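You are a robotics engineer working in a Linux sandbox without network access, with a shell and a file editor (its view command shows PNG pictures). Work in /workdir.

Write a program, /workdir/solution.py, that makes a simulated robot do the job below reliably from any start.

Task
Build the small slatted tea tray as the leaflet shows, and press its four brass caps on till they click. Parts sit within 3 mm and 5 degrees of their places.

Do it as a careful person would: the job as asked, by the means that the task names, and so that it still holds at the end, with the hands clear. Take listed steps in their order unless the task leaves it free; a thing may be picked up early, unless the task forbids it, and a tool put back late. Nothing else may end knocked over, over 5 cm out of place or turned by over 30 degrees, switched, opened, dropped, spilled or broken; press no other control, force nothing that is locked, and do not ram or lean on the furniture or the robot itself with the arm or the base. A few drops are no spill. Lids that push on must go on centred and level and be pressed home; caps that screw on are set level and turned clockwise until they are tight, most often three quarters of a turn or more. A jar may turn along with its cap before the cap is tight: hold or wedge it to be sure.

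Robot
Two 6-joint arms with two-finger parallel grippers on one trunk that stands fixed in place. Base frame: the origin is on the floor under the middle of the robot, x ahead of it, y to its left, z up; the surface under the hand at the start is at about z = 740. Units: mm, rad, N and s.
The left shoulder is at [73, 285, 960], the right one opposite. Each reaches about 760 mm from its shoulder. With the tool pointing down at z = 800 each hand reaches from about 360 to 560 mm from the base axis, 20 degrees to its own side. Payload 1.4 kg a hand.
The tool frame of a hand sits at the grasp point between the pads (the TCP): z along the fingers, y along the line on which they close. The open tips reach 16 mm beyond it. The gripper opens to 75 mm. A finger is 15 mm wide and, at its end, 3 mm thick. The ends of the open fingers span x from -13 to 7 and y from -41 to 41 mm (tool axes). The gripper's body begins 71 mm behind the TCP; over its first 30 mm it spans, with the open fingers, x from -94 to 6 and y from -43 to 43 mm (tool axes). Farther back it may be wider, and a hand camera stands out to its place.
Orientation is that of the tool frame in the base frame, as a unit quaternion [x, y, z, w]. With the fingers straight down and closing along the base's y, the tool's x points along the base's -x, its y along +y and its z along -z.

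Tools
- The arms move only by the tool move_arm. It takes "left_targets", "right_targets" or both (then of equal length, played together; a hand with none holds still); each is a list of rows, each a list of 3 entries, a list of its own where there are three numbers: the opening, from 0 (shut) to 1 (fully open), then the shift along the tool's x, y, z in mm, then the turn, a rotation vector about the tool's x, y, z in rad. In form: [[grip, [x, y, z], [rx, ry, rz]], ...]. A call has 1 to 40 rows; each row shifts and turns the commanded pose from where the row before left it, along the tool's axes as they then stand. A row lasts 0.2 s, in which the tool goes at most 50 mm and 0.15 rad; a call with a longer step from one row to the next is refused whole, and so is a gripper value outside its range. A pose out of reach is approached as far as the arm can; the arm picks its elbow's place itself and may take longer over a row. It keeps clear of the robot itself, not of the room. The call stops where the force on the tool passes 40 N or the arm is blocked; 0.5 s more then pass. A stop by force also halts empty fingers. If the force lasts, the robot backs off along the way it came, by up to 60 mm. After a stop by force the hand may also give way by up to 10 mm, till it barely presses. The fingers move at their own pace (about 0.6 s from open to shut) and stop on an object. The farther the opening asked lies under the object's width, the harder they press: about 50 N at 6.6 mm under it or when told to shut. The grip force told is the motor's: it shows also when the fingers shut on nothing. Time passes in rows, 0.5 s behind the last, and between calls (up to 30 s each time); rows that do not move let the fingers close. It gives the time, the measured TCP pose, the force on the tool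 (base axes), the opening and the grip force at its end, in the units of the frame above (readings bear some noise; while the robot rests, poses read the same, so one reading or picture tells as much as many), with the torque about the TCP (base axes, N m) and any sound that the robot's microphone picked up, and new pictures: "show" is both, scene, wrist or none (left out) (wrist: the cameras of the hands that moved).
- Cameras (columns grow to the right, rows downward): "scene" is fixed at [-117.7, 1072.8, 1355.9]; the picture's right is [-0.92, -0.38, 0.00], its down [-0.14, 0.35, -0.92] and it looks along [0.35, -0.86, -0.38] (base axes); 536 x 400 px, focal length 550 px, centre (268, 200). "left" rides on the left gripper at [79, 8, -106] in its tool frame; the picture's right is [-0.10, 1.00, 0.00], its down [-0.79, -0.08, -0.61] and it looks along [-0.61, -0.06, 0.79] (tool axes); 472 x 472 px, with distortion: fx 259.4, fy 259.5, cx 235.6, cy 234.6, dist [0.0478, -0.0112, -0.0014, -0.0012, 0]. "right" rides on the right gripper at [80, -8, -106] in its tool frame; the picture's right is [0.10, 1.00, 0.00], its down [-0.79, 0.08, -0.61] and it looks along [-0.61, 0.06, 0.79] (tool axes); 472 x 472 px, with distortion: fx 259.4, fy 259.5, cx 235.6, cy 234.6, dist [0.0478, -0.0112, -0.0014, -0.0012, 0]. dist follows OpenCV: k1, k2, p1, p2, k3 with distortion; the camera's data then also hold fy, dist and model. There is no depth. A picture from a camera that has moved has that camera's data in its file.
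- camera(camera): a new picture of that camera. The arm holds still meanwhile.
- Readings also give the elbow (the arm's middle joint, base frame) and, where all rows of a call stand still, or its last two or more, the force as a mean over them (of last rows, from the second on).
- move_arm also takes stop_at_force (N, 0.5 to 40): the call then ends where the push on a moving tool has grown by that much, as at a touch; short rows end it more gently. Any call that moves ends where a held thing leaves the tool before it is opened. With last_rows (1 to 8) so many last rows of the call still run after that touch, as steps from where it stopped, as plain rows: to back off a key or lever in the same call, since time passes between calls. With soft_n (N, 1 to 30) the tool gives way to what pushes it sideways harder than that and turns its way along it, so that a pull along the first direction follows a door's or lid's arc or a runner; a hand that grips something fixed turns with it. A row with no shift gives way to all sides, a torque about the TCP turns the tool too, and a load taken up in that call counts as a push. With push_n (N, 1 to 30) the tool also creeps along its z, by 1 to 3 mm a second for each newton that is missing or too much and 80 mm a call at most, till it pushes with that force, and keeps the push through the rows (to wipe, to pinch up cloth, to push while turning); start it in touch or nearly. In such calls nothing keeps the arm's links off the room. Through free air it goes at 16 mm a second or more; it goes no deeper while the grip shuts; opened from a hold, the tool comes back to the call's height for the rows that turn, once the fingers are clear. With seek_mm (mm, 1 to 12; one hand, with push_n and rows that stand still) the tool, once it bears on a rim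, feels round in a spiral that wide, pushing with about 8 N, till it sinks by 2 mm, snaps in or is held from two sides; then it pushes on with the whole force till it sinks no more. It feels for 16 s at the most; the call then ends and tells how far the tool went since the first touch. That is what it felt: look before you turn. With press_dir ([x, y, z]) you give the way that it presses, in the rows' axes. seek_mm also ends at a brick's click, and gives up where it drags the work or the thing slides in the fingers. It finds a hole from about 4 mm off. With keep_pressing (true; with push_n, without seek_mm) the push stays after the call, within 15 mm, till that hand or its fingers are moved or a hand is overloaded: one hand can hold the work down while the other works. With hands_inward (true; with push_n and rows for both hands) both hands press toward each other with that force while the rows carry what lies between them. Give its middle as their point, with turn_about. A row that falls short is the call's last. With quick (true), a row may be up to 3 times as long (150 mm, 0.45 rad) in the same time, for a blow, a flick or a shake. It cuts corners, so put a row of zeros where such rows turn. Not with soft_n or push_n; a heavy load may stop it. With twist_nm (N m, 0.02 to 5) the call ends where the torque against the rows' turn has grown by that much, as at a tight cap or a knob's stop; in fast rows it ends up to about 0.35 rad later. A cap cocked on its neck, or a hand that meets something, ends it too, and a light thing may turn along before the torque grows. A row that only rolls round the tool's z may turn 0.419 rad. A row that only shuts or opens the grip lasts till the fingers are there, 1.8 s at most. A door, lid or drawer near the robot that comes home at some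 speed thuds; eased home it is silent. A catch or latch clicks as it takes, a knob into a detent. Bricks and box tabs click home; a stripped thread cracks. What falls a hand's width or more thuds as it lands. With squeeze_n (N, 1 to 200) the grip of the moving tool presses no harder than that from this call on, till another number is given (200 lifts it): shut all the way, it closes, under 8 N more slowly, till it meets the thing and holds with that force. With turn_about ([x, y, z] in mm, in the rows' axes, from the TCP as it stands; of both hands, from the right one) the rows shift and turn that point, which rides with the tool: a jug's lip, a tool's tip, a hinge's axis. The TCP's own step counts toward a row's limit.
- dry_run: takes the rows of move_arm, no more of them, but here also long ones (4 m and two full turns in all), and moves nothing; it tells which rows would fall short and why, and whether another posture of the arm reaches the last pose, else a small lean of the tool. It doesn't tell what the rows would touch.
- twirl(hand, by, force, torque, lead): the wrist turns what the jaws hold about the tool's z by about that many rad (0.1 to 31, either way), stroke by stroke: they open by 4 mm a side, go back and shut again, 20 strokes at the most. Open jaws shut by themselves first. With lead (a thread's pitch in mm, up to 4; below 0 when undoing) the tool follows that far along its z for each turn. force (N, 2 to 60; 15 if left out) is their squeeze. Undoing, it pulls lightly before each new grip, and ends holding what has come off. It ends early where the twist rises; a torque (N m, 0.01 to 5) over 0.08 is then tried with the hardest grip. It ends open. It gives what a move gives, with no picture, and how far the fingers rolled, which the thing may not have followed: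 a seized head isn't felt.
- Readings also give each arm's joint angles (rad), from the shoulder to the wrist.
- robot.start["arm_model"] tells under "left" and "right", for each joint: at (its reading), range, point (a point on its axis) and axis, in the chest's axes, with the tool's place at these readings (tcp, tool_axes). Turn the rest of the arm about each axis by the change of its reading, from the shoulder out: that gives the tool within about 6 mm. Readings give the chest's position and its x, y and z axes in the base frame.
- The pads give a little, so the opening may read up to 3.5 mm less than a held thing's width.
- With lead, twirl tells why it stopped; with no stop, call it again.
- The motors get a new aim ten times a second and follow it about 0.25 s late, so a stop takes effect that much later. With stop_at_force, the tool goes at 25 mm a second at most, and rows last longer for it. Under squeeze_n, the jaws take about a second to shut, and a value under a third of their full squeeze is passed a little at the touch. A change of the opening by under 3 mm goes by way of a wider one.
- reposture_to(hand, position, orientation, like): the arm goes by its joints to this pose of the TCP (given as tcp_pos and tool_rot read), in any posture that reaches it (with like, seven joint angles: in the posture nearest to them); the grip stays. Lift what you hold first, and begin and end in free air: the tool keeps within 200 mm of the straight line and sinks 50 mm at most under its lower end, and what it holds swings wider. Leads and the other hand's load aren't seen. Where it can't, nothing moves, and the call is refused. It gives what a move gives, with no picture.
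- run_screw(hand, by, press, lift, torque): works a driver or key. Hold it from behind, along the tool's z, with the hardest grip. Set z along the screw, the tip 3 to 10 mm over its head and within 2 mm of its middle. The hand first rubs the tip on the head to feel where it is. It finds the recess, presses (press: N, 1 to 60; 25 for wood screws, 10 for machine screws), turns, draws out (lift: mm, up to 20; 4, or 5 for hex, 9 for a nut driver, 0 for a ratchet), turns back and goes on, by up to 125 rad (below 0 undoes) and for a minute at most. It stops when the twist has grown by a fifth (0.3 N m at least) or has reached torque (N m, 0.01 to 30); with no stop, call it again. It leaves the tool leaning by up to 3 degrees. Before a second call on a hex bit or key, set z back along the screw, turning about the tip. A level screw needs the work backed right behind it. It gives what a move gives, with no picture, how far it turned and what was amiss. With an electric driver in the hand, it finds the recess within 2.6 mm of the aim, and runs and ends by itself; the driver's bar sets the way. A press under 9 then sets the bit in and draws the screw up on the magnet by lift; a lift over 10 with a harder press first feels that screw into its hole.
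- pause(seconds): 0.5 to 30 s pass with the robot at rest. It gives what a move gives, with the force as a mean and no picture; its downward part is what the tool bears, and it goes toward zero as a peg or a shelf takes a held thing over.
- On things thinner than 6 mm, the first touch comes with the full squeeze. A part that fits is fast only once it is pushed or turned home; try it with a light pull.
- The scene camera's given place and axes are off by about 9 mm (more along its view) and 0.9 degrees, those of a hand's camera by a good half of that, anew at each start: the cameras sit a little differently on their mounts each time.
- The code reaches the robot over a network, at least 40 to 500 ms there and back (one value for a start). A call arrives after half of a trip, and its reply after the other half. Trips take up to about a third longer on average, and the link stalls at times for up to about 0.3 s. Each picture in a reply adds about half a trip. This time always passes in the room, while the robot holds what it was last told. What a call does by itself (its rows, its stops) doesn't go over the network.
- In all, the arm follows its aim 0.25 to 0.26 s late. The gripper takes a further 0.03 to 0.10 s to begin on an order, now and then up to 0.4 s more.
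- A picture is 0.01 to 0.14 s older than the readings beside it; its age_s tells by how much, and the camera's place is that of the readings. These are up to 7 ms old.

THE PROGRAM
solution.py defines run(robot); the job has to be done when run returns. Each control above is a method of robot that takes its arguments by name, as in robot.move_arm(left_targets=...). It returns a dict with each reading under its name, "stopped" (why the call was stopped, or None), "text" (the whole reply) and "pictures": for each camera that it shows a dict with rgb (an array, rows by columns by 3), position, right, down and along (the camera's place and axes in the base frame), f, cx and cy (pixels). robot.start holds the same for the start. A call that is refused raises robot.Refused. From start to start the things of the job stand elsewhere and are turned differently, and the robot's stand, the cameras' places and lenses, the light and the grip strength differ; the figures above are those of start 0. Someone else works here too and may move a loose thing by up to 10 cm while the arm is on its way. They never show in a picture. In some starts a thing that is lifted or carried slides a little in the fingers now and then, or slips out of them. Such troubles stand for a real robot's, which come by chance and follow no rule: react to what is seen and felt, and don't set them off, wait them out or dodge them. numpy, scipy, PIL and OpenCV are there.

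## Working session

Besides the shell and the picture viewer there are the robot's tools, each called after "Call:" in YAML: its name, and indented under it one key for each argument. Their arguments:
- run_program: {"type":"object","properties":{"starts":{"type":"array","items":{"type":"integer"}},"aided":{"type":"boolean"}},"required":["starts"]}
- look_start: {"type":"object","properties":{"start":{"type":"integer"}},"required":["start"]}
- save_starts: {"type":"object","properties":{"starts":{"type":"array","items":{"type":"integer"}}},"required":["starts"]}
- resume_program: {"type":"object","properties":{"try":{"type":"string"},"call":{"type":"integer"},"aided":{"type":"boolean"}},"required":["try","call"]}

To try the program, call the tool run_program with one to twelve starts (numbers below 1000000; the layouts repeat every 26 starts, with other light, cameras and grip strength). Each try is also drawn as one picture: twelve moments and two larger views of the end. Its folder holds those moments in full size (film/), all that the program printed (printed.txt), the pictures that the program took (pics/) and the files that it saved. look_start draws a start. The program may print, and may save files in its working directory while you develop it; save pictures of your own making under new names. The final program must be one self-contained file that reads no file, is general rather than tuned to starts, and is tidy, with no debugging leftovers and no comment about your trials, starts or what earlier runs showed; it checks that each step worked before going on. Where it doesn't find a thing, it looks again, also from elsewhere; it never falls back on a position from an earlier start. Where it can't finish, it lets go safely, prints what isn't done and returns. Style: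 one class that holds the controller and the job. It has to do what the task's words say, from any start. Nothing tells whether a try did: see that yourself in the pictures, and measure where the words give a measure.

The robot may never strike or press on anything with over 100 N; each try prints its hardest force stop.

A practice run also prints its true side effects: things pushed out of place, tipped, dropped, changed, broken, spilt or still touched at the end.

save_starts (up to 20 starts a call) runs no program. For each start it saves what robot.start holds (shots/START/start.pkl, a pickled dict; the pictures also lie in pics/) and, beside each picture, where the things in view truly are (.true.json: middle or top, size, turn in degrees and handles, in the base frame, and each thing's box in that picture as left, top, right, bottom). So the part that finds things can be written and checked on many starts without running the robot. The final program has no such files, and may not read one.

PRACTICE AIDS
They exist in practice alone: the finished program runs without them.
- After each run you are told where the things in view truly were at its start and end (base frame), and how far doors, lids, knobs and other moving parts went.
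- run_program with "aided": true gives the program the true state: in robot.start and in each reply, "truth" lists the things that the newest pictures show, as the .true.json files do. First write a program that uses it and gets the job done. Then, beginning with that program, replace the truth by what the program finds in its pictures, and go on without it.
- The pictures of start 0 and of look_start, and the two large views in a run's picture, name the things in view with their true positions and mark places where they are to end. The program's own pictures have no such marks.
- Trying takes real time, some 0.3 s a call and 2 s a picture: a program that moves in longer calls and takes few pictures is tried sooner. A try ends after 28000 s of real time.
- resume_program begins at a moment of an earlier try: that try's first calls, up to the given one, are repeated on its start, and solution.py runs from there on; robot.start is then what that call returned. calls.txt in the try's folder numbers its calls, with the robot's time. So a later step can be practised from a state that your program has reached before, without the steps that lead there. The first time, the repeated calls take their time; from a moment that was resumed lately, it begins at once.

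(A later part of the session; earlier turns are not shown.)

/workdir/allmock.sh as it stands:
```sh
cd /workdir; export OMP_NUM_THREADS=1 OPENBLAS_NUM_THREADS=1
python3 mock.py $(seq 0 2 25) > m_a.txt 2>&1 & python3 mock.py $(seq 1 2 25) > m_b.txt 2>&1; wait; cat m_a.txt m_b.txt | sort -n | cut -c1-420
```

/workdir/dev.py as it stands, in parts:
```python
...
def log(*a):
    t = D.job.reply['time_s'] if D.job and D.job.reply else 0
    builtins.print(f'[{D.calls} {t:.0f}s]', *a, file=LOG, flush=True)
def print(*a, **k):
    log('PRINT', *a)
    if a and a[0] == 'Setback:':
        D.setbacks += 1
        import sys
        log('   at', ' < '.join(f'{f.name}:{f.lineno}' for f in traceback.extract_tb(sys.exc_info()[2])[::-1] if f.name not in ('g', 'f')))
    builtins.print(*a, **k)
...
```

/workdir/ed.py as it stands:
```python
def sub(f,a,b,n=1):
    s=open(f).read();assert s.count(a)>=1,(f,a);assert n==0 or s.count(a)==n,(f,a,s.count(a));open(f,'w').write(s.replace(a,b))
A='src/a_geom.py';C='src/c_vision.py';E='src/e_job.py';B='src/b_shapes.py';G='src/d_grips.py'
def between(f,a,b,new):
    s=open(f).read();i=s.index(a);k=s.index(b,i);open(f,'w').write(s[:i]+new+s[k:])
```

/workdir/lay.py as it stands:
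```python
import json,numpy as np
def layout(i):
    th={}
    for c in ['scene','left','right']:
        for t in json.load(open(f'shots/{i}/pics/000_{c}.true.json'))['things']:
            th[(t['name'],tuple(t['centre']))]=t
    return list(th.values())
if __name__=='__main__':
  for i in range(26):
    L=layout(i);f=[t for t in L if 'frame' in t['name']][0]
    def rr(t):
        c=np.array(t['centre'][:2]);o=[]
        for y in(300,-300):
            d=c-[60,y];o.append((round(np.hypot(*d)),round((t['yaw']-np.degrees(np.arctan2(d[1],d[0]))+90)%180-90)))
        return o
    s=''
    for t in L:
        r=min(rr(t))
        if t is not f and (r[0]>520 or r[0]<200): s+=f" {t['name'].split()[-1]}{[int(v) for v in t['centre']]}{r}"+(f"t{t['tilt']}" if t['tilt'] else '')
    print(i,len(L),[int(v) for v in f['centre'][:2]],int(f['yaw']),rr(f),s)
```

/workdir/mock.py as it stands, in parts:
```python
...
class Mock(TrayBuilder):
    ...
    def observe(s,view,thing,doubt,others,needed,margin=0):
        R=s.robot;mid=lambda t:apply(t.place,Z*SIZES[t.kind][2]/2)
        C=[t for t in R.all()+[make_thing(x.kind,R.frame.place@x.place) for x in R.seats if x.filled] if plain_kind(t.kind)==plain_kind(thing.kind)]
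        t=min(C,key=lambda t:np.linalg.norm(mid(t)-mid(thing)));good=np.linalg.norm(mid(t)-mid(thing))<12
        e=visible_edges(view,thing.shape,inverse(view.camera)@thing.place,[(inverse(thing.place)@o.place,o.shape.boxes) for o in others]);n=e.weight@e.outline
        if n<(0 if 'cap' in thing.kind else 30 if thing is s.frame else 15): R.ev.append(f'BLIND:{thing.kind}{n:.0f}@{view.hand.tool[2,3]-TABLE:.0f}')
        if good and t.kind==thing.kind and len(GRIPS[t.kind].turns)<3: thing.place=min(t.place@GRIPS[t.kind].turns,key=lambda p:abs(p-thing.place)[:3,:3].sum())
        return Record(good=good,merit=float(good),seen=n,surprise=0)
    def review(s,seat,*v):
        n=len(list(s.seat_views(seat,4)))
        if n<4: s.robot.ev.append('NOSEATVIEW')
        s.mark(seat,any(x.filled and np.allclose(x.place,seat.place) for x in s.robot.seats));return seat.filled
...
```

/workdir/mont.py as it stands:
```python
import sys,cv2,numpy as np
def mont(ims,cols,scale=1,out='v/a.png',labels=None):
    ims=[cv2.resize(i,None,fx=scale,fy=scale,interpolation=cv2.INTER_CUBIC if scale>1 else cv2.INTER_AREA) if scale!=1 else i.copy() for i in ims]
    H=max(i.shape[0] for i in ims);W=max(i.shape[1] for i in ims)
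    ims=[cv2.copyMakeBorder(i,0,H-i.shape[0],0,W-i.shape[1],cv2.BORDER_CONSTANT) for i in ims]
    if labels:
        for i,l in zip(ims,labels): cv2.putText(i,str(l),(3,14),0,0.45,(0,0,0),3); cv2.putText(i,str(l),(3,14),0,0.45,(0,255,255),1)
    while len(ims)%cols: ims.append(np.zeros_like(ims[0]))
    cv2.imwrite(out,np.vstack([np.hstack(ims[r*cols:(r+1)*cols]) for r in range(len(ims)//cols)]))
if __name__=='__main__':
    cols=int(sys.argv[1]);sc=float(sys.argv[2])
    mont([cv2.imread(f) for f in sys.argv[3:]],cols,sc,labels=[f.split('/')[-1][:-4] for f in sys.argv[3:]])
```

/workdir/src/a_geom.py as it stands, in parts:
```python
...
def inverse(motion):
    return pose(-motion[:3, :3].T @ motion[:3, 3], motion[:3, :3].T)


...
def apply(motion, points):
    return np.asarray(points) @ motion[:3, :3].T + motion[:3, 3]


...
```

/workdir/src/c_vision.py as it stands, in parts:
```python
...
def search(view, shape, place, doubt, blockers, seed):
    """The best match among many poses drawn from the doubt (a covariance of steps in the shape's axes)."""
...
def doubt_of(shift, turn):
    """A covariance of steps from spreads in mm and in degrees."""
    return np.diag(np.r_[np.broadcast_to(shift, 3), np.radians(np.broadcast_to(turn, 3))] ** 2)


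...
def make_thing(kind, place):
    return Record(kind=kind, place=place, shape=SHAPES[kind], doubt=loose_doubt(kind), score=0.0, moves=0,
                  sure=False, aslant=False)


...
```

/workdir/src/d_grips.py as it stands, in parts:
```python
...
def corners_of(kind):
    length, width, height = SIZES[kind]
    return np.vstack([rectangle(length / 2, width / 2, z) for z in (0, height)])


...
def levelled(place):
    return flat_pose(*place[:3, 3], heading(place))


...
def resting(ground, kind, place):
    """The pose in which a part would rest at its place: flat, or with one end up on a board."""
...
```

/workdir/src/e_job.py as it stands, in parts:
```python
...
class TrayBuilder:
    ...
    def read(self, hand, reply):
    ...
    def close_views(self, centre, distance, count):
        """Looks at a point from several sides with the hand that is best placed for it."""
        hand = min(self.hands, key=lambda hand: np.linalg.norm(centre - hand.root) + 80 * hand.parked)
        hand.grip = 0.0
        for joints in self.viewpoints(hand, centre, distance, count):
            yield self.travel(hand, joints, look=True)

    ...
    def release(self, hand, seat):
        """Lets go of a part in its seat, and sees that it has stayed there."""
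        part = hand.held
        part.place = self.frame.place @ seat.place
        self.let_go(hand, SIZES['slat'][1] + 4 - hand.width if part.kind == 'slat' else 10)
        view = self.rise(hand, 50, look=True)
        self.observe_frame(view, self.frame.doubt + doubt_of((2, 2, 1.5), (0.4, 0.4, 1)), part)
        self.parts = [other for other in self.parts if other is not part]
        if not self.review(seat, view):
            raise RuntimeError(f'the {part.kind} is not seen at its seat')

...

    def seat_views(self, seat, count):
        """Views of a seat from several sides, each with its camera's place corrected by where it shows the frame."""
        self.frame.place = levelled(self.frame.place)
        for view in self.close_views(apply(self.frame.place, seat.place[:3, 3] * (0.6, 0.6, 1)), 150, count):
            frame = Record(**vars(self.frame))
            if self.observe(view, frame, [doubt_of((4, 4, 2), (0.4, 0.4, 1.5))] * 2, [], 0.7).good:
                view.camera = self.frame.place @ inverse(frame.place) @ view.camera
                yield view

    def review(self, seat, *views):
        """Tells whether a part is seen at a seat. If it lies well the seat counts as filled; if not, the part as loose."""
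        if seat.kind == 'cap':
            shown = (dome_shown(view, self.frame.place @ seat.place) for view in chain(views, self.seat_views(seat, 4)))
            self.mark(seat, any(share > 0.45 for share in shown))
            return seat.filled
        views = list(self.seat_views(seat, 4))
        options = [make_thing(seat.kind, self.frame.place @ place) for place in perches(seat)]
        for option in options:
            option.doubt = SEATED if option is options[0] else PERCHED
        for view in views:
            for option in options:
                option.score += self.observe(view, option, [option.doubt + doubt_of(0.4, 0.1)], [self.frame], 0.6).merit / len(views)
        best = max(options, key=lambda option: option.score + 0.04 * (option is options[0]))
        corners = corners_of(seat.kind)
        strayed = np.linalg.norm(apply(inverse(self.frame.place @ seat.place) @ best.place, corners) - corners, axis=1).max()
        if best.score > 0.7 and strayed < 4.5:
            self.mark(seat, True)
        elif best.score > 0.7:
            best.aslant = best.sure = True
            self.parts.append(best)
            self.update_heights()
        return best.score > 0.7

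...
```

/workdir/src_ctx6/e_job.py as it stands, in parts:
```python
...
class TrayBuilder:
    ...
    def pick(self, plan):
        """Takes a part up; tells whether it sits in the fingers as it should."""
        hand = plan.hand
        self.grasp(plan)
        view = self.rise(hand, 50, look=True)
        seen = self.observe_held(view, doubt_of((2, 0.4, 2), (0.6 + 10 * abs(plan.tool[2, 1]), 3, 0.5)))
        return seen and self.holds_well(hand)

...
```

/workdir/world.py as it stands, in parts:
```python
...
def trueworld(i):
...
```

View /workdir/runs/029_start5/film.png

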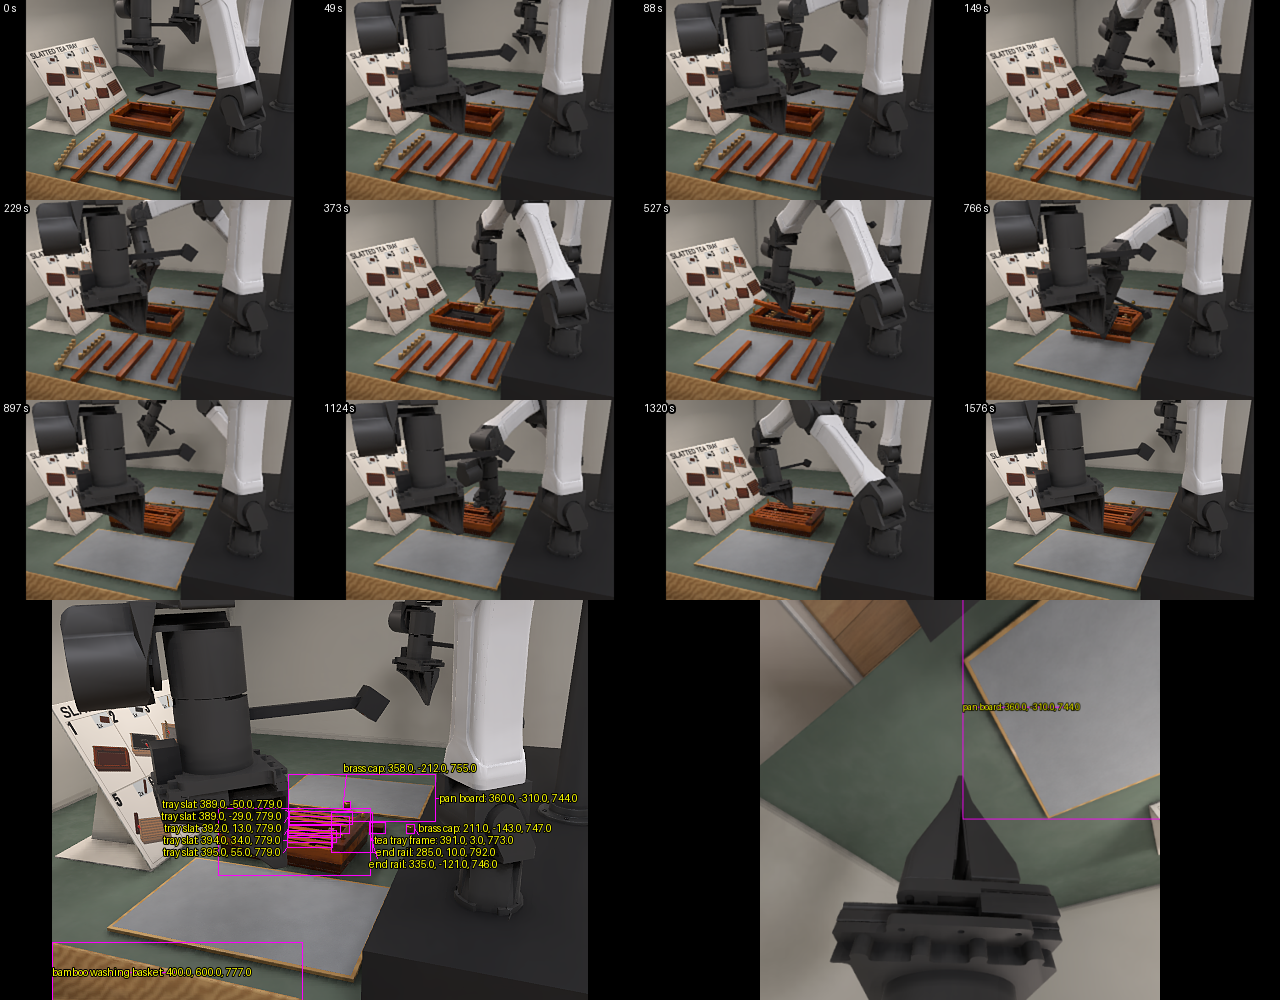

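```bash
cd /workdir; f=runs/029_start5/log.txt; grep -n "GRASP slat right cost 11.8" $f; awk '/GRASP slat right cost 11.8/{p=1} p{print; if(++n>9) exit}' $f | cut -c1-200; echo; grep "review\|seat_views\|REVIEW" $f | head -42 | cut -c1-170
```

```text
343:[278 838s] GRASP slat right cost 11.8 direct True at [169.4 245.2 739.2] tool [-43.7  -7.   22.2] lean -20.0 side 32.0
[278 838s] GRASP slat right cost 11.8 direct True at [169.4 245.2 739.2] tool [-43.7  -7.   22.2] lean -20.0 side 32.0
[280 850s]   v154 loose slat mer 0.97 sup 0.96 s0 n 82 moved [4.4 2.  1.5] [ 0.  -0.   0.3] sd [1.2 0.6 1.5] | err [-4.1  5.4  1.5] 
[285 860s]   v155 loose slat mer 0.91 sup 0.86 s0 n 95 moved [-0.2 -0.3  1.2] [ 0.2 -0.  -0.1] sd [0.9 0.4 0.7] | err [-3.8  5.2  2.7] 
[291 868s] TEXT heard: thud, thud
[292 870s] PRINT Setback: the fingers closed to 0.0 mm on the slat
[292 870s]    at grasp:1684 < pick:1695 < fetch:1935 < fill_seats:1963 < build:1975
[293 872s] LOOK ROUND
[312 940s] STOCK rail[239, -513, 742]:1.06 cap[360, -213, 743]:0.94 cap[451, -171, 739]:0.91 rail[229, -374, 743]:0.90 cap[439, -109, 742]:0.84 cap[209, -146, 741]:0.67
[312 940s] frame [391.5   3.7 740.2] 176.5
[313 955s]   v174 seat_views frame mer 0.80 sup 0.70 s0 n 473 moved [ 0.5 -0.   0.8] [ 0.1 -0.8  0. ] sd [0.1 0.1 0.1] | err [0.5 0.8 1. ] 

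[70 214s]   v45 seat_views frame mer 0.95 sup 0.93 s0 n 91 moved [ 2.2 -2.3 -1.6] [-0.1 -0.1  0.3] sd [0.1 0.1 0.1] | err [-1.6  1.5  0.5] 
[71 218s]   v46 seat_views frame mer 0.98 sup 0.97 s0 n 77 moved [ 1.4 -1.1 -2.1] [ 0.2 -0.1  0.4] sd [0.1 0.1 0.1] | err [-0.9  0.4  0. ] 
[72 222s]   v47 seat_views frame mer 0.92 sup 0.91 s0 n 139 moved [ 0.8 -1.4 -1.8] [ 0.  -0.   0.6] sd [0.1 0.1 0.1] | err [-0.4  0.7  0.3] 
[73 226s]   v48 seat_views frame mer 0.89 sup 0.83 s0 n 111 moved [ 2.3 -1.1 -1.5] [ 0.1 -0.2  0.2] sd [0.1 0.1 0.1] | err [-1.7  0.5  0.6] 
[73 226s]   v45 review pan mer 0.64 sup 0.46 s0 n 20 moved [-0.3 -0.7 -0.1] [ 0.3 -0.  -0. ] sd [0.6 0.4 0.5] | err [-0.3  0.9  2. ] 
[73 226s]   v45 review pan mer 0.44 sup 0.39 s0 n 76 moved [0. 0. 0.] [0. 0. 0.] sd [3.  2.5 2.5] | err [-2.   0.3 14. ] BAD
[73 226s]   v45 review pan mer 0.64 sup 0.59 s0 n 61 moved [-5.  -4.5 -4.4] [-2.8  5.7  0.1] sd [1.  0.4 0.8] | err [4.3 3.8 9.1] 
[73 226s]   v45 review pan mer 0.56 sup 0.56 s0 n 79 moved [0. 0. 0.] [0. 0. 0.] sd [3.  2.5 2.5] | err [-0.6  0.2 18.9] BAD
[73 226s]   v46 review pan mer 0.86 sup 0.79 s0 n 23 moved [ 0.1 -0.2  0. ] [ 0.  -0.   0.1] sd [0.5 0.4 0.6] | err [-0.3  1.1  2. ] 
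[73 226s]   v46 review pan mer 0.84 sup 0.81 s0 n 71 moved [ 2.4 -0.5 -9.7] [ 1.5 -5.6 -0.2] sd [0.6 0.2 1.3] | err [-2.   1.1  4.2] 
[73 226s]   v46 review pan mer 0.86 sup 0.79 s0 n 47 moved [-0.9  1.2 -0.3] [-0.2  0.2 -0.1] sd [0.5 0.3 0.7] | err [5.1 2.5 8.8] 
[73 226s]   v46 review pan mer 0.67 sup 0.68 s0 n 80 moved [-5.5 -4.6 -3. ] [-4.5  0.5  0. ] sd [0.4 0.2 1.2] | err [ 5.   3.5 15.9] 
[73 226s]   v47 review pan mer 0.48 sup 0.22 s0 n 23 moved [0. 0. 0.] [0. 0. 0.] sd [0.5 0.4 0.6] | err [-0.3  1.1  2. ] BAD
[73 226s]   v47 review pan mer 0.59 sup 0.41 s0 n 42 moved [0. 0. 0.] [0. 0. 0.] sd [0.6 0.2 1.3] | err [-2.   1.1  4.2] BAD
[73 226s]   v47 review pan mer 0.42 sup 0.17 s0 n 38 moved [0. 0. 0.] [0. 0. 0.] sd [0.5 0.3 0.7] | err [5.1 2.5 8.8] BAD
[73 226s]   v47 review pan mer 0.56 sup 0.42 s0 n 40 moved [0. 0. 0.] [0. 0. 0.] sd [0.4 0.2 1.2] | err [ 5.   3.5 15.9] BAD
[73 226s]   v48 review pan mer 0.62 sup 0.43 s0 n 22 moved [-0.2  0.3 -0.6] [ 0.  -0.  -0.1] sd [0.4 0.4 0.5] | err [-0.2  0.8  1.5] 
[73 226s]   v48 review pan mer 0.70 sup 0.55 s0 n 30 moved [-1.5 -0.1 -2.6] [-0.4 -0.5 -0. ] sd [0.4 0.3 0.6] | err [-0.4  0.9  1.6] 
[73 226s]   v48 review pan mer 0.37 sup 0.19 s0 n 42 moved [0. 0. 0.] [0. 0. 0.] sd [0.5 0.3 0.7] | err [5.1 2.5 8.8] BAD
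[73 226s]   v48 review pan mer 0.38 sup 0.17 s0 n 45 moved [0. 0. 0.] [0. 0. 0.] sd [0.4 0.2 1.2] | err [ 5.   3.5 15.9] BAD
[73 226s]   REVIEW pan [0.  0.  7.5] False False
[94 314s]   v67 seat_views frame mer 1.00 sup 0.99 s0 n 152 moved [ 0.8 -0.2  0.4] [ 0.2 -0.1  0. ] sd [0.1 0.1 0.1] | err [-0.7  1.   0.1] 
[95 318s]   v68 seat_views frame mer 0.99 sup 0.98 s0 n 94 moved [ 1.1 -0.6  1.7] [-0.3 -0.1 -0.1] sd [0.1 0.1 0.1] | err [-1.   1.1  1.4] 
[96 322s]   v69 seat_views frame mer 0.93 sup 0.90 s0 n 198 moved [ 1.  -0.7  1.2] [-0.1  0.   0.2] sd [0.  0.1 0.1] | err [-1.   1.3  0.9] 
[97 327s]   v70 seat_views frame mer 0.95 sup 0.95 s0 n 185 moved [ 0.7 -0.1  1. ] [-0.2 -0.  -0. ] sd [0.1 0.1 0.1] | err [-0.7  0.7  0.7] 
[97 327s]   v67 review pan mer 0.68 sup 0.52 s0 n 21 moved [-0.5  0.1 -0.2] [ 0. -0.  0.] sd [0.4 0.5 0.5] | err [-0.5  1.4 -0.5] 
[97 327s]   v67 review pan mer 0.68 sup 0.52 s0 n 57 moved [ 1.3  1.9 -6. ] [-7.4 -4.5  1.4] sd [0.5 1.2 1. ] | err [-2.2 -1.7  5.5] 
[97 327s]   v67 review pan mer 0.70 sup 0.65 s0 n 59 moved [-2.2 -4.2 -7.8] [-1.1  5.1 -0.9] sd [0.6 1.2 1.1] | err [0.8 5.5 3.7] 
[97 327s]   v67 review pan mer 0.56 sup 0.39 s0 n 71 moved [0. 0. 0.] [0. 0. 0.] sd [3.  2.5 2.5] | err [-1.   1.6 16.5] BAD
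[97 327s]   v68 review pan mer 0.87 sup 0.81 s0 n 23 moved [ 0.  -1.   0.2] [0.2 0.  0. ] sd [0.4 0.4 0.6] | err [-0.4  2.4 -0.3] 
[97 327s]   v68 review pan mer 0.56 sup 0.39 s0 n 55 moved [0. 0. 0.] [0. 0. 0.] sd [0.5 1.2 1. ] | err [-2.2 -1.7  5.5] BAD
[97 327s]   v68 review pan mer 0.87 sup 0.80 s0 n 51 moved [-0.8  2.9 -2.2] [0.6 0.6 0.6] sd [0.3 0.3 0.7] | err [1.2 2.7 1.4] 
[97 327s]   v68 review pan mer 0.86 sup 0.82 s0 n 90 moved [ -0.6  -0.9 -13.7] [1.1 0.7 0.3] sd [0.2 0.2 1.2] | err [-0.5  2.6  2.8] 
[97 327s]   v69 review pan mer 0.66 sup 0.51 s0 n 22 moved [-0.2  0.   0.1] [ 0. -0.  0.] sd [0.5 0.5 0.5] | err [-0.2  2.4 -0.1] 
[97 327s]   v69 review pan mer 0.37 sup 0.21 s0 n 46 moved [0. 0. 0.] [0. 0. 0.] sd [0.5 1.2 1. ] | err [-2.2 -1.7  5.5] BAD
[97 327s]   v69 review pan mer 0.74 sup 0.66 s0 n 36 moved [ 0.8  0.4 -1.3] [0.2 0.2 0.1] sd [0.4 0.4 0.4] | err [0.4 2.5 0.1] 
[97 327s]   v69 review pan mer 0.83 sup 0.82 s0 n 62 moved [-0.  -0.1 -2.5] [-0.4 -0.3 -0.1] sd [0.4 0.3 0.5] | err [-0.4  2.6  0.2] 
[97 327s]   v70 review pan mer 0.99 sup 0.99 s0 n 20 moved [-0.7  0.4 -0.2] [-0.  0.  0.] sd [0.4 0.4 0.4] | err [ 0.4  2.  -0.3] 
[97 327s]   v70 review pan mer 0.64 sup 0.68 s0 n 57 moved [ 0.7  6.3 -4.5] [-0.8 -1.4 -1.5] sd [0.5 0.3 0.5] | err [-2.6 -7.5  0.2] 
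[97 327s]   v70 review pan mer 0.93 sup 0.93 s0 n 24 moved [-0.5  0.5 -0.4] [0.1 0.3 0.1] sd [0.3 0.3 0.4] | err [ 0.8  2.  -0.3] 
[97 327s]   v70 review pan mer 0.99 sup 0.99 s0 n 24 moved [-0.6  0.5 -0.4] [-0.2 -0.2 -0. ] sd [0.4 0.3 0.4] | err [ 0.3  2.  -0.2] 
[97 327s]   REVIEW pan [0.  0.  7.5] True True
```

```bash
cd /workdir; f=runs/029_start5/log.txt; grep "rail" $f | grep "review" | awk 'NR%4==1' | cut -c1-150; grep "seat_views" $f | tail -12 | cut -c1-150;  cd runs/029_start5; python3 ../../mont.py 4 0.42 v045.jpg v046.jpg v047.jpg v048.jpg v154.jpg v155.jpg v174.jpg v175.jpg; ls v/a.png ../../v/a.png 2>/dev/null
```

```text
[407 1232s]   v218 review rail mer 0.80 sup 0.72 s0 n 122 moved [-2.3  0.4 -0.9] [-0.6 -0.1  0. ] sd [0.4 0.3 0.5] | err [ 0.2  3.4 -1. ] 
[407 1232s]   v219 review rail mer 0.93 sup 0.90 s0 n 93 moved [-0.6 -2.5  1.3] [ 0.5 -0.1 -0.3] sd [0.3 0.2 0.5] | err [-2.4  4.2  0.4] 
[407 1232s]   v220 review rail mer 0.69 sup 0.57 s0 n 109 moved [ 1.   0.3 -1. ] [-0.1 -0.  -0.2] sd [0.3 0.2 0.4] | err [-2.1  3.2 -0.7] 
[407 1232s]   v221 review rail mer 0.64 sup 0.60 s0 n 105 moved [ 0.8 -1.9  3. ] [-0.1 -0.1 -0. ] sd [0.3 0.3 0.3] | err [-4.   2.5  2.3] 
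[443 1323s]   v233 review rail mer 0.61 sup 0.45 s0 n 112 moved [-0.7  0.4 -0.9] [-0.5 -0.   0.2] sd [0.4 0.4 0.4] | err [2.2 0.8 1.2] 
[443 1323s]   v234 review rail mer 0.97 sup 0.95 s0 n 101 moved [-1.4  4.   1.2] [ 0.7 -0.  -0.3] sd [0.4 0.1 0.4] | err [6.2 2.  2.4] 
[443 1323s]   v235 review rail mer 0.47 sup 0.41 s0 n 91 moved [0. 0. 0.] [0. 0. 0.] sd [0.4 0.1 0.4] | err [6.2 2.  2.4] BAD
[443 1323s]   v236 review rail mer 0.66 sup 0.49 s0 n 119 moved [0.7 1.5 0.6] [-0.1 -0.1  0.1] sd [0.3 0.3 0.3] | err [7.7 1.2 2.9] 
[467 1421s]   v255 review rail mer 0.85 sup 0.80 s0 n 103 moved [-0.8  0.  -0.7] [-0.6 -0.   0.1] sd [0.3 0.4 0.5] | err [ 3.4  1.3 -3.1] 
[467 1421s]   v256 review rail mer 0.88 sup 0.83 s0 n 89 moved [-0.7 -2.3  1.2] [ 0.2  0.  -0.2] sd [0.2 0.2 0.5] | err [ 1.1  2.1 -1.9] 
[467 1421s]   v257 review rail mer 0.53 sup 0.30 s0 n 101 moved [0. 0. 0.] [0. 0. 0.] sd [0.2 0.2 0.5] | err [ 1.1  2.1 -1.9] BAD
[467 1421s]   v258 review rail mer 0.49 sup 0.36 s0 n 139 moved [0. 0. 0.] [0. 0. 0.] sd [0.2 0.2 0.5] | err [ 1.1  2.1 -1.9] BAD
[404 1218s]   v218 seat_views frame mer 0.76 sup 0.65 s0 n 546 moved [2.5 0.5 1.3] [-0.2 -0.6 -0.4] sd [0.1 0.1 0.1] | err [-1.8  1.7  1.1] 
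[405 1222s]   v219 seat_views frame mer 0.73 sup 0.59 s0 n 581 moved [-0.8  0.6 -0.1] [-0.8 -1.1  0.2] sd [0.1 0.1 0.1] | err [ 1.7  1.  -0.3] 
[406 1227s]   v220 seat_views frame mer 0.76 sup 0.65 s0 n 496 moved [ 0.3 -0.3  1.2] [-0.4 -0.1 -0.4] sd [0.1 0.1 0.1] | err [0.1 2.3 1. ] 
[407 1232s]   v221 seat_views frame mer 0.76 sup 0.64 s0 n 368 moved [-7.5  0.8  0.6] [-0.1 -0.3 -0. ] sd [0.3 0.2 0.2] | err [8.  0.9 0.5] 
[440 1309s]   v233 seat_views frame mer 0.81 sup 0.72 s0 n 374 moved [-3.9 -1.5 -1.3] [-0.2 -0.4  0.4] sd [0.3 0.3 0.2] | err [6.6 1.2 0.8] 
[441 1314s]   v234 seat_views frame mer 0.81 sup 0.71 s0 n 441 moved [ 7.  -2.2  0.5] [-0.8  0.4  0.9] sd [0.1 0.2 0.1] | err [-4.7  2.3  2.6] 
[442 1320s]   v235 seat_views frame mer 0.73 sup 0.59 s0 n 562 moved [ 4.  -1.9 -2. ] [-0.8 -0.8  0.5] sd [0.1 0.1 0.1] | err [-1.   1.8  0.1] 
[443 1323s]   v236 seat_views frame mer 0.82 sup 0.72 s0 n 506 moved [ 2.3 -1.  -2. ] [-0.4  0.1  0.3] sd [0.1 0.1 0.1] | err [0.1 1.  0.1] 
[464 1407s]   v255 seat_views frame mer 0.72 sup 0.58 s0 n 503 moved [5.6 0.3 3.5] [-0.5 -0.5 -0.8] sd [0.1 0.1 0.1] | err [-1.1  2.   1.1] 
[465 1411s]   v256 seat_views frame mer 0.74 sup 0.61 s0 n 607 moved [4.1 1.5 2.4] [-0.3 -1.7 -0.6] sd [0.1 0.1 0.1] | err [ 1.   0.8 -0. ] 
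[466 1416s]   v257 seat_views frame mer 0.71 sup 0.56 s0 n 538 moved [-2.4  0.2  1.8] [-0.6 -0.2 -0.5] sd [0.1 0.1 0.1] | err [ 6.6  1.7 -0.6] 
[467 1421s]   v258 seat_views frame mer 0.77 sup 0.65 s0 n 371 moved [-5.8  0.5  3.2] [-0.4 -0.5 -0.4] sd [0.2 0.1 0.2] | err [10.1  1.4  0.7] 
../../v/a.png
```

View /workdir/v/a.png

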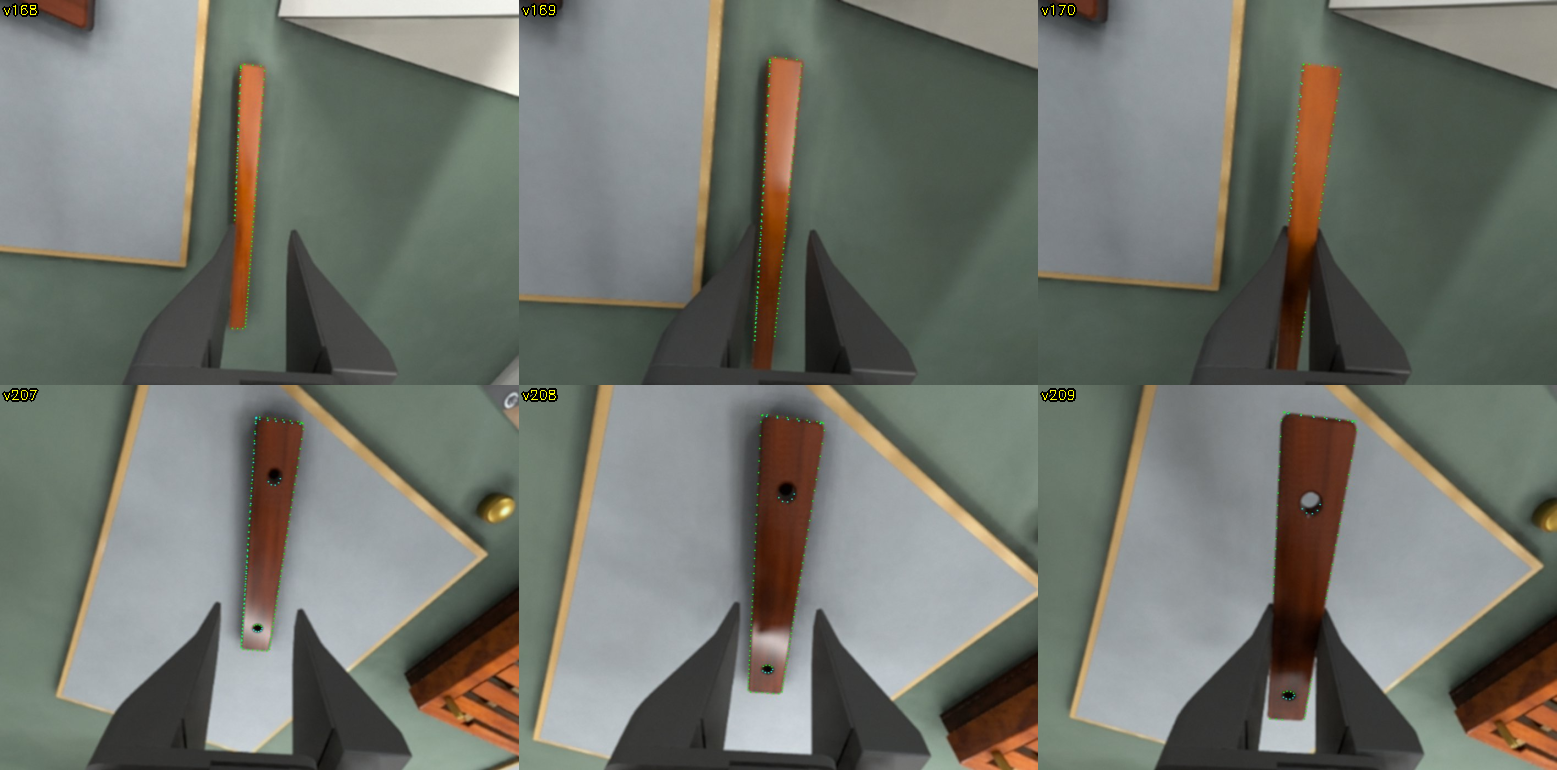

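```bash
cd /workdir; r=runs/029_start5; python3 mont.py 4 0.42 $r/v045.jpg $r/v047.jpg $r/v154.jpg $r/v155.jpg $r/v174.jpg $r/v218.jpg $r/v221.jpg $r/v234.jpg
```

```text
(no output)
```

View /workdir/v/a.png

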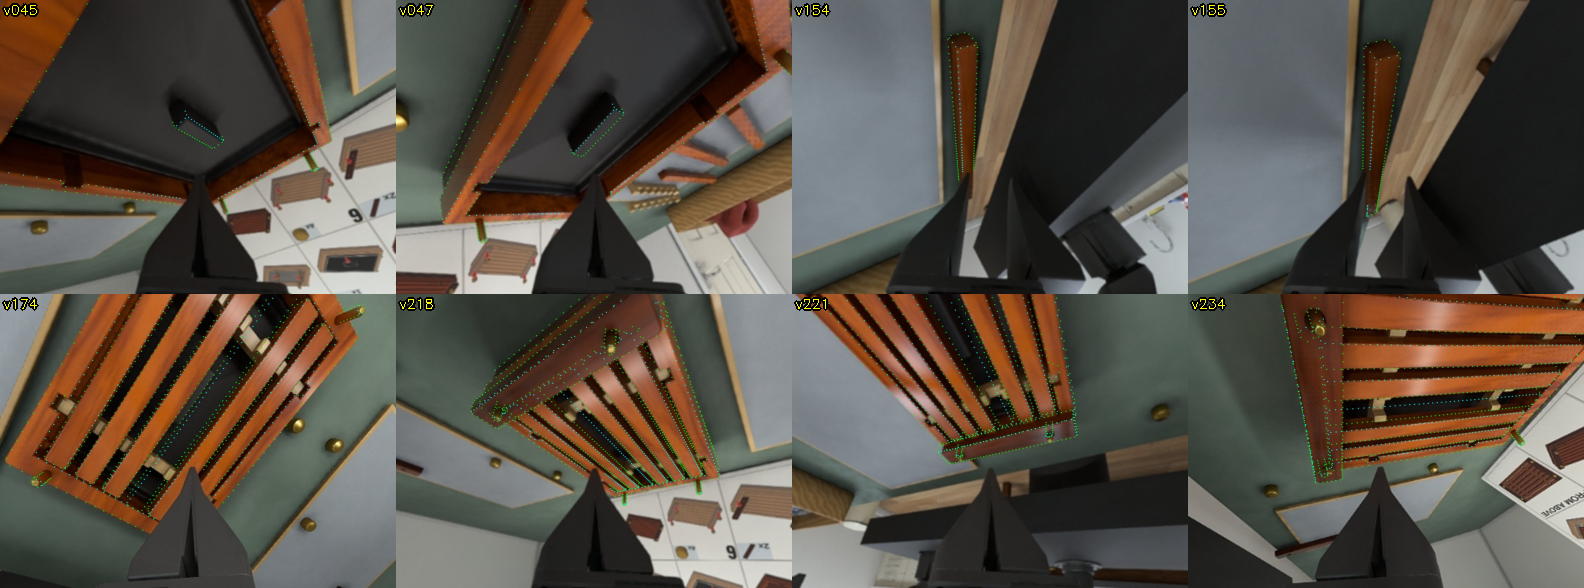

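```bash
cd /workdir; cat > rv.py <<'EOF'
import sys,re
for run in sys.argv[1:]:
    M=[];F=[]
    for l in open(f'runs/{run}/log.txt'):
        m=re.search(r'v(\d+) review (\w+) mer ([\d.]+)',l)
        if m: M.append((int(m[1]),float(m[3])))
        m=re.search(r'seat_views frame mer ([\d.]+)',l)
        if m: F.append(m[1][1:])
        if 'REVIEW' in l:
            if M: print(run[4:],l.split('REVIEW')[1].split()[0],l.split(']')[-1].strip(),'v',M[0][0],'F',*F,'|',' | '.join(' '.join(f'{x[1]*100:.0f}' for x in M[k::4]) for k in range(4)))
            M=[];F=[]
EOF
python3 rv.py 029_start3 029_start5
```

```text
start3 pan True True v 46 F .90 .97 .99 .00 | 86 75 97 90 | 79 76 76 69 | 89 80 87 95 | 60 55 87 75
start3 bearer True True v 60 F .94 .00 .98 .97 | 95 96 91 94 | 93 89 93 92 | 91 89 87 92 | 92 86 93 94
start3 bearer True True v 79 F .97 .93 .98 .94 | 94 97 92 87 | 91 63 83 35 | 85 45 76 31 | 84 60 65 43
start3 slat True True v 90 F .00 .99 .98 .97 | 99 98 98 100 | 92 95 94 99 | 96 98 97 100 | 93 96 95 100
start3 slat True True v 100 F .98 .98 .97 .92 | 98 97 100 97 | 89 83 100 80 | 98 99 100 97 | 90 81 100 91
start3 slat True True v 110 F .87 .80 .87 .90 | 98 99 100 100 | 92 97 100 100 | 87 96 100 100 | 86 96 100 100
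start3 slat True True v 120 F .91 .86 .82 .88 | 99 96 100 96 | 93 95 100 94 | 95 97 100 95 | 92 97 100 92
start3 slat True True v 130 F .90 .85 .92 .94 | 93 97 96 97 | 99 62 100 94 | 100 79 100 95 | 99 76 100 94
start3 slat True True v 140 F .85 .91 .88 .92 | 96 100 97 100 | 97 98 98 100 | 97 98 97 100 | 98 98 97 100
start3 rail True True v 150 F .83 .89 .84 .90 | 89 91 82 96 | 80 87 78 97 | 79 50 51 51 | 84 88 77 96
start3 rail True True v 160 F .85 .78 .87 .83 | 93 98 90 76 | 77 73 91 72 | 93 96 88 74 | 76 54 70 39
start5 pan False False v 45 F .95 .98 .92 .89 | 64 86 48 62 | 44 84 59 70 | 64 86 42 37 | 56 67 56 38
start5 pan True True v 67 F .00 .99 .93 .95 | 68 87 66 99 | 68 56 37 64 | 70 87 74 93 | 56 86 83 99
start5 bearer True True v 81 F .94 .98 .96 .92 | 98 96 94 96 | 91 97 94 96 | 95 95 93 95 | 93 97 94 95
start5 bearer True True v 95 F .99 .97 .99 .92 | 98 94 98 96 | 76 64 33 42 | 63 76 44 41 | 78 74 71 55
start5 slat True True v 105 F .99 .98 .97 .97 | 100 99 82 96 | 87 99 82 96 | 86 97 65 58 | 76 98 93 94
start5 slat True True v 115 F .97 .96 .95 .88 | 100 84 97 96 | 99 57 84 84 | 99 74 90 69 | 99 74 86 63
start5 slat True True v 125 F .91 .88 .81 .92 | 98 98 94 96 | 95 97 92 94 | 96 98 94 96 | 97 98 92 94
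start5 slat True True v 135 F .79 .87 .92 .94 | 95 88 83 94 | 90 97 88 82 | 88 98 85 94 | 89 97 83 94
start5 slat True True v 150 F .94 .82 .94 .88 | 97 97 97 92 | 85 62 86 86 | 71 71 89 84 | 73 63 79 83
start5 slat True False v 174 F .80 .88 .91 .91 | 32 98 99 56 | 58 85 72 60 | 63 58 73 43 | 64 63 73 45
start5 slat True True v 197 F .89 .86 .80 .84 | 78 60 70 73 | 66 57 61 82 | 78 39 58 58 | 84 54 57 62
start5 rail True False v 218 F .76 .73 .76 .76 | 80 93 69 64 | 66 72 52 33 | 58 92 81 65 | 68 66 58 49
start5 rail False False v 233 F .81 .81 .73 .82 | 61 97 47 66 | 79 52 43 58 | 90 33 30 58 | 81 54 43 59
start5 rail False False v 255 F .72 .74 .71 .77 | 85 88 53 49 | 83 92 54 56 | 83 89 54 52 | 83 89 52 52
```

```bash
cd /workdir; grep -h "enter\|lowered\|picked False\|PUT" runs/029_start3/log.txt | cut -c1-110
```

```text
[69 215s]   enter pan #0 shift [-0.3 -1.2] depth 15.0 F [-3. -1.  0.]
[70 219s]   lowered [ 1.2 -0.7  7.6] F [-3.  1. -1.]
[76 234s]   enter pan #1 shift [-2.9 -0.2] depth 19.2 F [0. 2. 0.]
[77 238s]   lowered [0.5 0.  1.7] F [ 2.  1. -0.]
[107 340s]   enter bearer #0 shift [1.1 2.5] depth 11.8 F [-3.  3. -0.]
[108 343s]   lowered [1.5 0.3 2. ] F [-0.  0. -2.]
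[129 419s] PUT DOWN bearer
[151 481s]   enter bearer #0 shift [-0.2 -1.3] depth 15.7 F [3. 0. 1.]
[152 483s]   lowered [-0.1 -1.   2.1] F [ 4.  1. -0.]
[176 546s]   enter slat #0 shift [ 4.9 -3.4] depth 2.6 F [6. 2. 3.]
[183 563s]   enter slat #1 shift [1.2 0.1] depth 14.0 F [6. 1. 2.]
[184 565s]   lowered [0.9 0.2 3.8] F [-5. -3. -3.]
[206 623s]   enter slat #0 shift [ 1.2 -0.9] depth 13.9 F [1. 2. 4.]
[207 625s]   lowered [ 0.7 -0.5  2. ] F [ 2.  0. -1.]
[230 688s]   enter slat #0 shift [ 0.5 -0.4] depth 15.5 F [ 3. -0.  6.]
[231 690s]   lowered [-0.3  0.1  3.2] F [-3. -2. -1.]
[252 749s]   enter slat #0 shift [0.5 0.3] depth 15.4 F [1. 0. 4.]
[253 751s]   lowered [1.2 0.4 0.7] F [-2. -0. -1.]
[276 812s]   enter slat #0 shift [-0.7  0.4] depth 15.0 F [0. 0. 5.]
[277 815s]   lowered [0.9 0.9 0.8] F [-3. -1. -2.]
[301 880s]   enter slat #0 shift [ 0.2 -0.2] depth 14.4 F [3. 0. 6.]
[302 882s]   lowered [0.7 1.9 1.7] F [ 3. -1. -1.]
[327 956s]   enter rail #0 shift [-1.1  1.2] depth 11.3 F [2. 2. 0.]
[328 958s]   lowered [ 1.4 -0.8  1.1] F [-2. -1. -2.]
[350 1017s]   enter rail #0 shift [-0.7  0.7] depth 15.3 F [-0.  0.  0.]
[351 1019s]   lowered [0.1 0.4 1.8] F [ 1. -1. -2.]
[384 1134s]   enter cap #0 shift [ 0.  -0.1] depth 6.0 F [-0.  0.  1.]
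[408 1202s]   enter cap #0 shift [ 1.1 -1.4] depth 7.3 F [ 1. -1.  2.]
[434 1272s]   enter cap #0 shift [ 1.  -1.1] depth 6.9 F [-3. -1.  4.]
[453 1313s]   enter cap #0 shift [4.2 1.7] depth -0.8 F [2. 1. 5.]
[462 1333s]   enter cap #1 shift [6.6 1.1] depth -0.0 F [-3. -3.  3.]
[472 1355s]   enter cap #2 shift [-1.4  0.2] depth 6.0 F [6. 3. 6.]
```

```bash
cd /workdir; cat > e3.py <<'EOF'
from ed import *
between(E,'    def seat_views(self','    def review(','''    def seat_views(self, seat):
        """Views of a seat from several sides, each with its camera's place corrected by where it shows the frame."""
        self.frame.place = levelled(self.frame.place)
        part = make_thing(seat.kind, self.frame.place @ seat.place)
        for view in self.close_views(apply(self.frame.place, seat.place[:3, 3] * (0.4, 0.4, 1)), 190, 4):
            frame = Record(**vars(self.frame))
            if self.observe(view, frame, [doubt_of((3, 3, 2), (0.4, 0.4, 1))] * 2, [part], 0.7).good:
                view.camera = self.frame.place @ inverse(frame.place) @ view.camera
                yield view

''')
sub(E,'self.seat_views(seat, 4)','self.seat_views(seat)',2)
sub(E,'''        if best.score > 0.7 and strayed < 4.5:''','''        seen = best.score > (0.55 if seat.kind == 'pan' and strayed < 4.5 else 0.8)
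        if seen and strayed < 4.5:''')
sub(E,'elif best.score > 0.7:','elif seen:')
sub(E,'return best.score > 0.7','return seen')
sub(E,'if not self.review(seat, view):','if not (self.review(seat, view) or self.review(seat)):')
sub('mock.py','seat_views(seat,4)','seat_views(seat)')
EOF
python3 e3.py; bash allmock.sh | sed 's/BLIND:[a-z]*[0-9]*@[0-9]* //g' | cut -c1-250
```

```text
0 1033s 358c 19cpu (11, 'cR') pR bR bL sR sR sR sR sL sL rR rR cR cR cR cR |
1 1098s 389c 41cpu (5, 'bL14s32') cL> cR> DRAGR[452,12]26 pR bL bL14s32 sL sL sL sL sL sL rR rR cR cL cR cR |
2 1026s 356c 18cpu (16, 'sR') pR bL bL sL sL sL sL sL sR rR rR cR cL cL cR |
3 1156s 423c 20cpu (17, 'sR') pR bL> bR bL7s24 sR sR sR sR sR sR rR rR cR cR cR DROP7 cR cR |
4 1101s 381c 31cpu (13, 'pR') cL> DRAGR[382,13]3 pR bL bL sL sL sL sL sL sL rR rR cL cR cL cR |
5 1053s 344c 14cpu (16, 'sL') pR bL bL sL sL sL sR sR | Setback: no slat is in sight Setback: no slat is in sight Setback: no slat is in sight
6 1473s 485c 23cpu (16, 'sR') pR bL bL sR sL sL sL sL sR rL rR cL cR cR | Setback: no cap is in sight Setback: no cap is in sight Setback: no cap is in sight
7 1018s 354c 21cpu (11, 'rR') pR bL bL sL sL sL sL sL sL17s40 rL rR cR cL cR cR |
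8 1031s 352c 17cpu (19, 'pR') pR bL bL sL sL sL sL sL sL rR rR cR cR cR cR |
9 1003s 354c 19cpu (17, 'pR') pR bL bL sR sL sL sL sL sL rR rR cR cR cR cR |
10 1045s 360c 18cpu (19, 'sL') pR bL bL sL sR sL sL sR sL rR rL cR cL cR cR |
11 1412s 495c 21cpu (13, 'bL13s32') pR bL> bR bL13s32 sR sR sR sR sR sR rR rR cR cR cR cR DROP44 | Setback: the cap is not seen at its seat Setback: no hand can take a cap to its seat Setback: no hand can take a cap to its seat
12 1069s 362c 17cpu (15, 'sR') pR bL bL sL sR sL sL sR sR rR rR cR cR cR cR |
13 1432s 486c 23cpu (18, 'pR') pR bL bL sL sL sL sL sL sR rL rR cL cR cR cR DROP52 | Setback: the cap is not seen at its seat Setback: no hand can take a cap to its seat Setback: no hand can take a cap to its seat
14 1097s 382c 25cpu (18, 'pR') sL> DRAGL[363,39]-39 pR bL bL sL sL sL sL sL sL rR rR cL cL cR cR |
15 1192s 413c 47cpu (12, 'bL') cR> cR> cR> DRAGR[375,-76]3 pR bL bL sL sL sL sL sL sL rR rR cR cL cR cR |
16 1053s 364c 27cpu (14, 'pR') DRAGL[369,0]20 pR bLs24 bL8s32 sL sL sL sL sL sL rR rR cR cR cR cR |
17 1177s 427c 51cpu (3, 'bL12s24') cR> sL> sL> cL> DRAGL[369,0]20 pR bL10s32 bL12s24 SCRAPEbL12s24 sL sL sL sL sL sL rR rR cR cL cR cR13s40 cR |
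18 1131s 397c 29cpu (9, 'fRT') rL> DRAGR[403,-62]-4 pR bL bL sL sL sL sL sL sL rL rR cL cR cR fRT cL |
19 1085s 370c 21cpu (17, 'sR') pR bL bL sL sR sL sL sL sL rR rL cR cR> cL cR cR |
20 1090s 382c 23cpu (14, 'cR') DRAGL[438,41]3 pR bL bL sL sL sL sL sL sL10s32 rR rR> rL cR cL cL cR |
21 1082s 364c 26cpu (12, 'bL11s24') pR bL bL11s24 sR sR sL sL sL sL rR rR cR cR cR cR |
22 1080s 379c 29cpu (19, 'pR') cR> DRAGL[369,-4]-6 pR bL bL sL sL sL sL sL sL rR rR cR cR cR cR |
23 1081s 379c 34cpu (17, 'pR') cL> DRAGL[448,-18]4 pR bL bR6s24 sL sL sL sL sL sL rR rR cR cL cL cR |
24 1322s 480c 42cpu (3, 'fR6T') rR> uR5>T DRAGL[369,-45]6 pR bL bL sL sL sL sL sL sL rR rR cR fR5>T fRT cR fR6T cR uR7>T uRT fLT cR |
25 1511s 540c 25cpu (16, 'sL') pR bR bL sR sR sR sR sR sL rR rR cR DROP6 cR cR cR cR DROP44 | Setback: the cap is not seen at its seat Setback: no hand can take a cap to its seat Setback: no hand can take a cap to its seat
```

```bash
cd /workdir; cat world.py | head -30; cat > t47.py <<'EOF'
exec(open('off.py').read());exec(open('world.py').read())
for i in range(26):
    w=trueworld(i);g=w.ground
    out=[]
    for p in w.parts:
        r=resting(g,p.kind,p.place)
        d=np.abs(apply(r,corners_of(p.kind))-apply(p.place,corners_of(p.kind)))[:,2].max()
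        if d>2: out.append(f'{p.kind}{p.place[:3,3].round().tolist()} tilt {p.tilt} rest {r[2,3]:.0f} d {d:.0f}')
    print(i,len(w.parts),*out)
EOF
python3 t47.py
```

```text
# true worlds for offline planning; exec after off.py
def ideal_hands():
    return [Record(number=n,name=nm,side=1-2*n,root=np.array([60,300*(1-2*n),959.9]),errors=np.zeros(UNKNOWNS),held=None) for n,nm in enumerate(('left','right'))]
def true_boards(L):
    from collections import Counter
    sl=[t for t in L if 'slat' in t['name'] and 'board' not in t['name'] and abs(t['centre'][2]-755)<1 and abs(abs(t['yaw'])-90)<.6]
    y=Counter(t['centre'][1] for t in sl).most_common(1)[0][0]
    x=[x for x in 365+50*np.arange(-1,5) if sum(min(abs(t['centre'][0]-(x-150+43.1*k)) for k in range(8))<1.5 for t in sl if t['centre'][1]==y)==sum(t['centre'][1]==y for t in sl)]
    return (x[0] if x else 415,y)
def true_things(i):
    out=[]
    for t in layout(i):
        k=t['name'].split()[-1]
        if k in SIZES: out.append(Record(kind=k,shape=SHAPES[k],place=flat_pose(*t['centre'][:2],t['centre'][2]-(33 if k=='frame' else SIZES[k][2]/2),np.radians(t['yaw'])),tilt=t['tilt'],t=t,doubt=doubt_of(1,1)))
    return out
def pan_board(i,T):
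    best=None
    for x in 410+50*np.arange(-1,4):
        for y in(-260,-310,-360):
            s=0
            for t in T:
                if t.kind in('pan','rail','cap','frame'):
                    c=apply(t.place,rectangle(SIZES[t.kind][0]/2,SIZES[t.kind][1]/2,0));ins=((abs(c[:,0]-x)<160)&(abs(c[:,1]-y)<115)).mean();z=t.t['foot_top_z'][0]
                    s+=(ins>.2)==(z>745) if not t.tilt else ins>0
                    if abs(abs(t.t['yaw'])-90)<.6 and z>745 and t.t['centre'][1]==y: s+=2+(abs(t.t['centre'][0]-x-80)<1)*(t.kind=='pan')*3
            if best is None or s>best[0]: best=s,x,y
    return best[1:]
def trueworld(i):
    j=blank(ideal_hands());T=true_things(i)
    j.frame=[t for t in T if t.kind=='frame'][0];j.parts=[t for t in T if t.kind!='frame']
0 15
1 15 rail[396.0, -417.0, 745.0] tilt 4 rest 745 d 5
2 15 pan[539.0, -333.0, 748.0] tilt 0 rest 746 d 8 bearer[626.0, 304.0, 745.0] tilt 4 rest 745 d 5
3 15 pan[545.0, -399.0, 748.0] tilt 0 rest 740 d 8 cap[332.0, -509.0, 748.0] tilt 0 rest 740 d 8
4 15 pan[667.0, -369.0, 748.0] tilt 0 rest 740 d 8
5 14
6 14 pan[541.0, -386.0, 748.0] tilt 0 rest 746 d 8 bearer[617.0, 223.0, 745.0] tilt 5 rest 745 d 5
7 15
8 15
9 15 bearer[716.0, 276.0, 745.0] tilt 6 rest 745 d 5
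10 15 slat[317.0, 85.0, 747.0] tilt 4 rest 747 d 7 slat[264.0, 52.0, 745.0] tilt 3 rest 745 d 5
11 15 pan[546.0, -411.0, 748.0] tilt 0 rest 740 d 8 slat[291.0, 57.0, 747.0] tilt 16 rest 747 d 7 rail[439.0, -414.0, 748.0] tilt 0 rest 745 d 8 rail[380.0, -380.0, 748.0] tilt 0 rest 748 d 8 cap[273.0, -375.0, 740.0] tilt 0 rest 748 d 8
12 15 bearer[564.0, 232.0, 746.0] tilt 5 rest 745 d 6 rail[208.0, -498.0, 746.0] tilt 5 rest 746 d 6
13 15 pan[554.0, -254.0, 748.0] tilt 0 rest 740 d 8 rail[388.0, -110.0, 748.0] tilt 0 rest 740 d 8 cap[449.0, -355.0, 740.0] tilt 0 rest 748 d 8
14 15 slat[362.0, 156.0, 748.0] tilt 0 rest 748 d 8 rail[379.0, -395.0, 746.0] tilt 6 rest 745 d 6 bearer[710.0, 300.0, 745.0] tilt 6 rest 745 d 5
15 15 pan[593.0, -435.0, 748.0] tilt 0 rest 740 d 8 bearer[716.0, 256.0, 746.0] tilt 5 rest 745 d 6
16 15 pan[654.0, -357.0, 748.0] tilt 0 rest 740 d 8
17 15 slat[425.0, 81.0, 744.0] tilt 3 rest 744 d 5 bearer[721.0, 138.0, 746.0] tilt 5 rest 746 d 7 bearer[786.0, 277.0, 744.0] tilt 4 rest 744 d 5
18 15 bearer[665.0, 255.0, 745.0] tilt 7 rest 744 d 5
19 15 rail[340.0, -421.0, 745.0] tilt 4 rest 745 d 5
20 15
21 15
22 15 bearer[685.0, 340.0, 744.0] tilt 4 rest 744 d 5
23 15 pan[611.0, -283.0, 748.0] tilt 0 rest 740 d 8
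24 15
25 15 pan[501.0, -507.0, 748.0] tilt 0 rest 744 d 8 rail[290.0, -585.0, 744.0] tilt 3 rest 740 d 4 cap[380.0, -496.0, 748.0] tilt 0 rest 740 d 8 cap[266.0, -267.0, 740.0] tilt 0 rest 748 d 8
```

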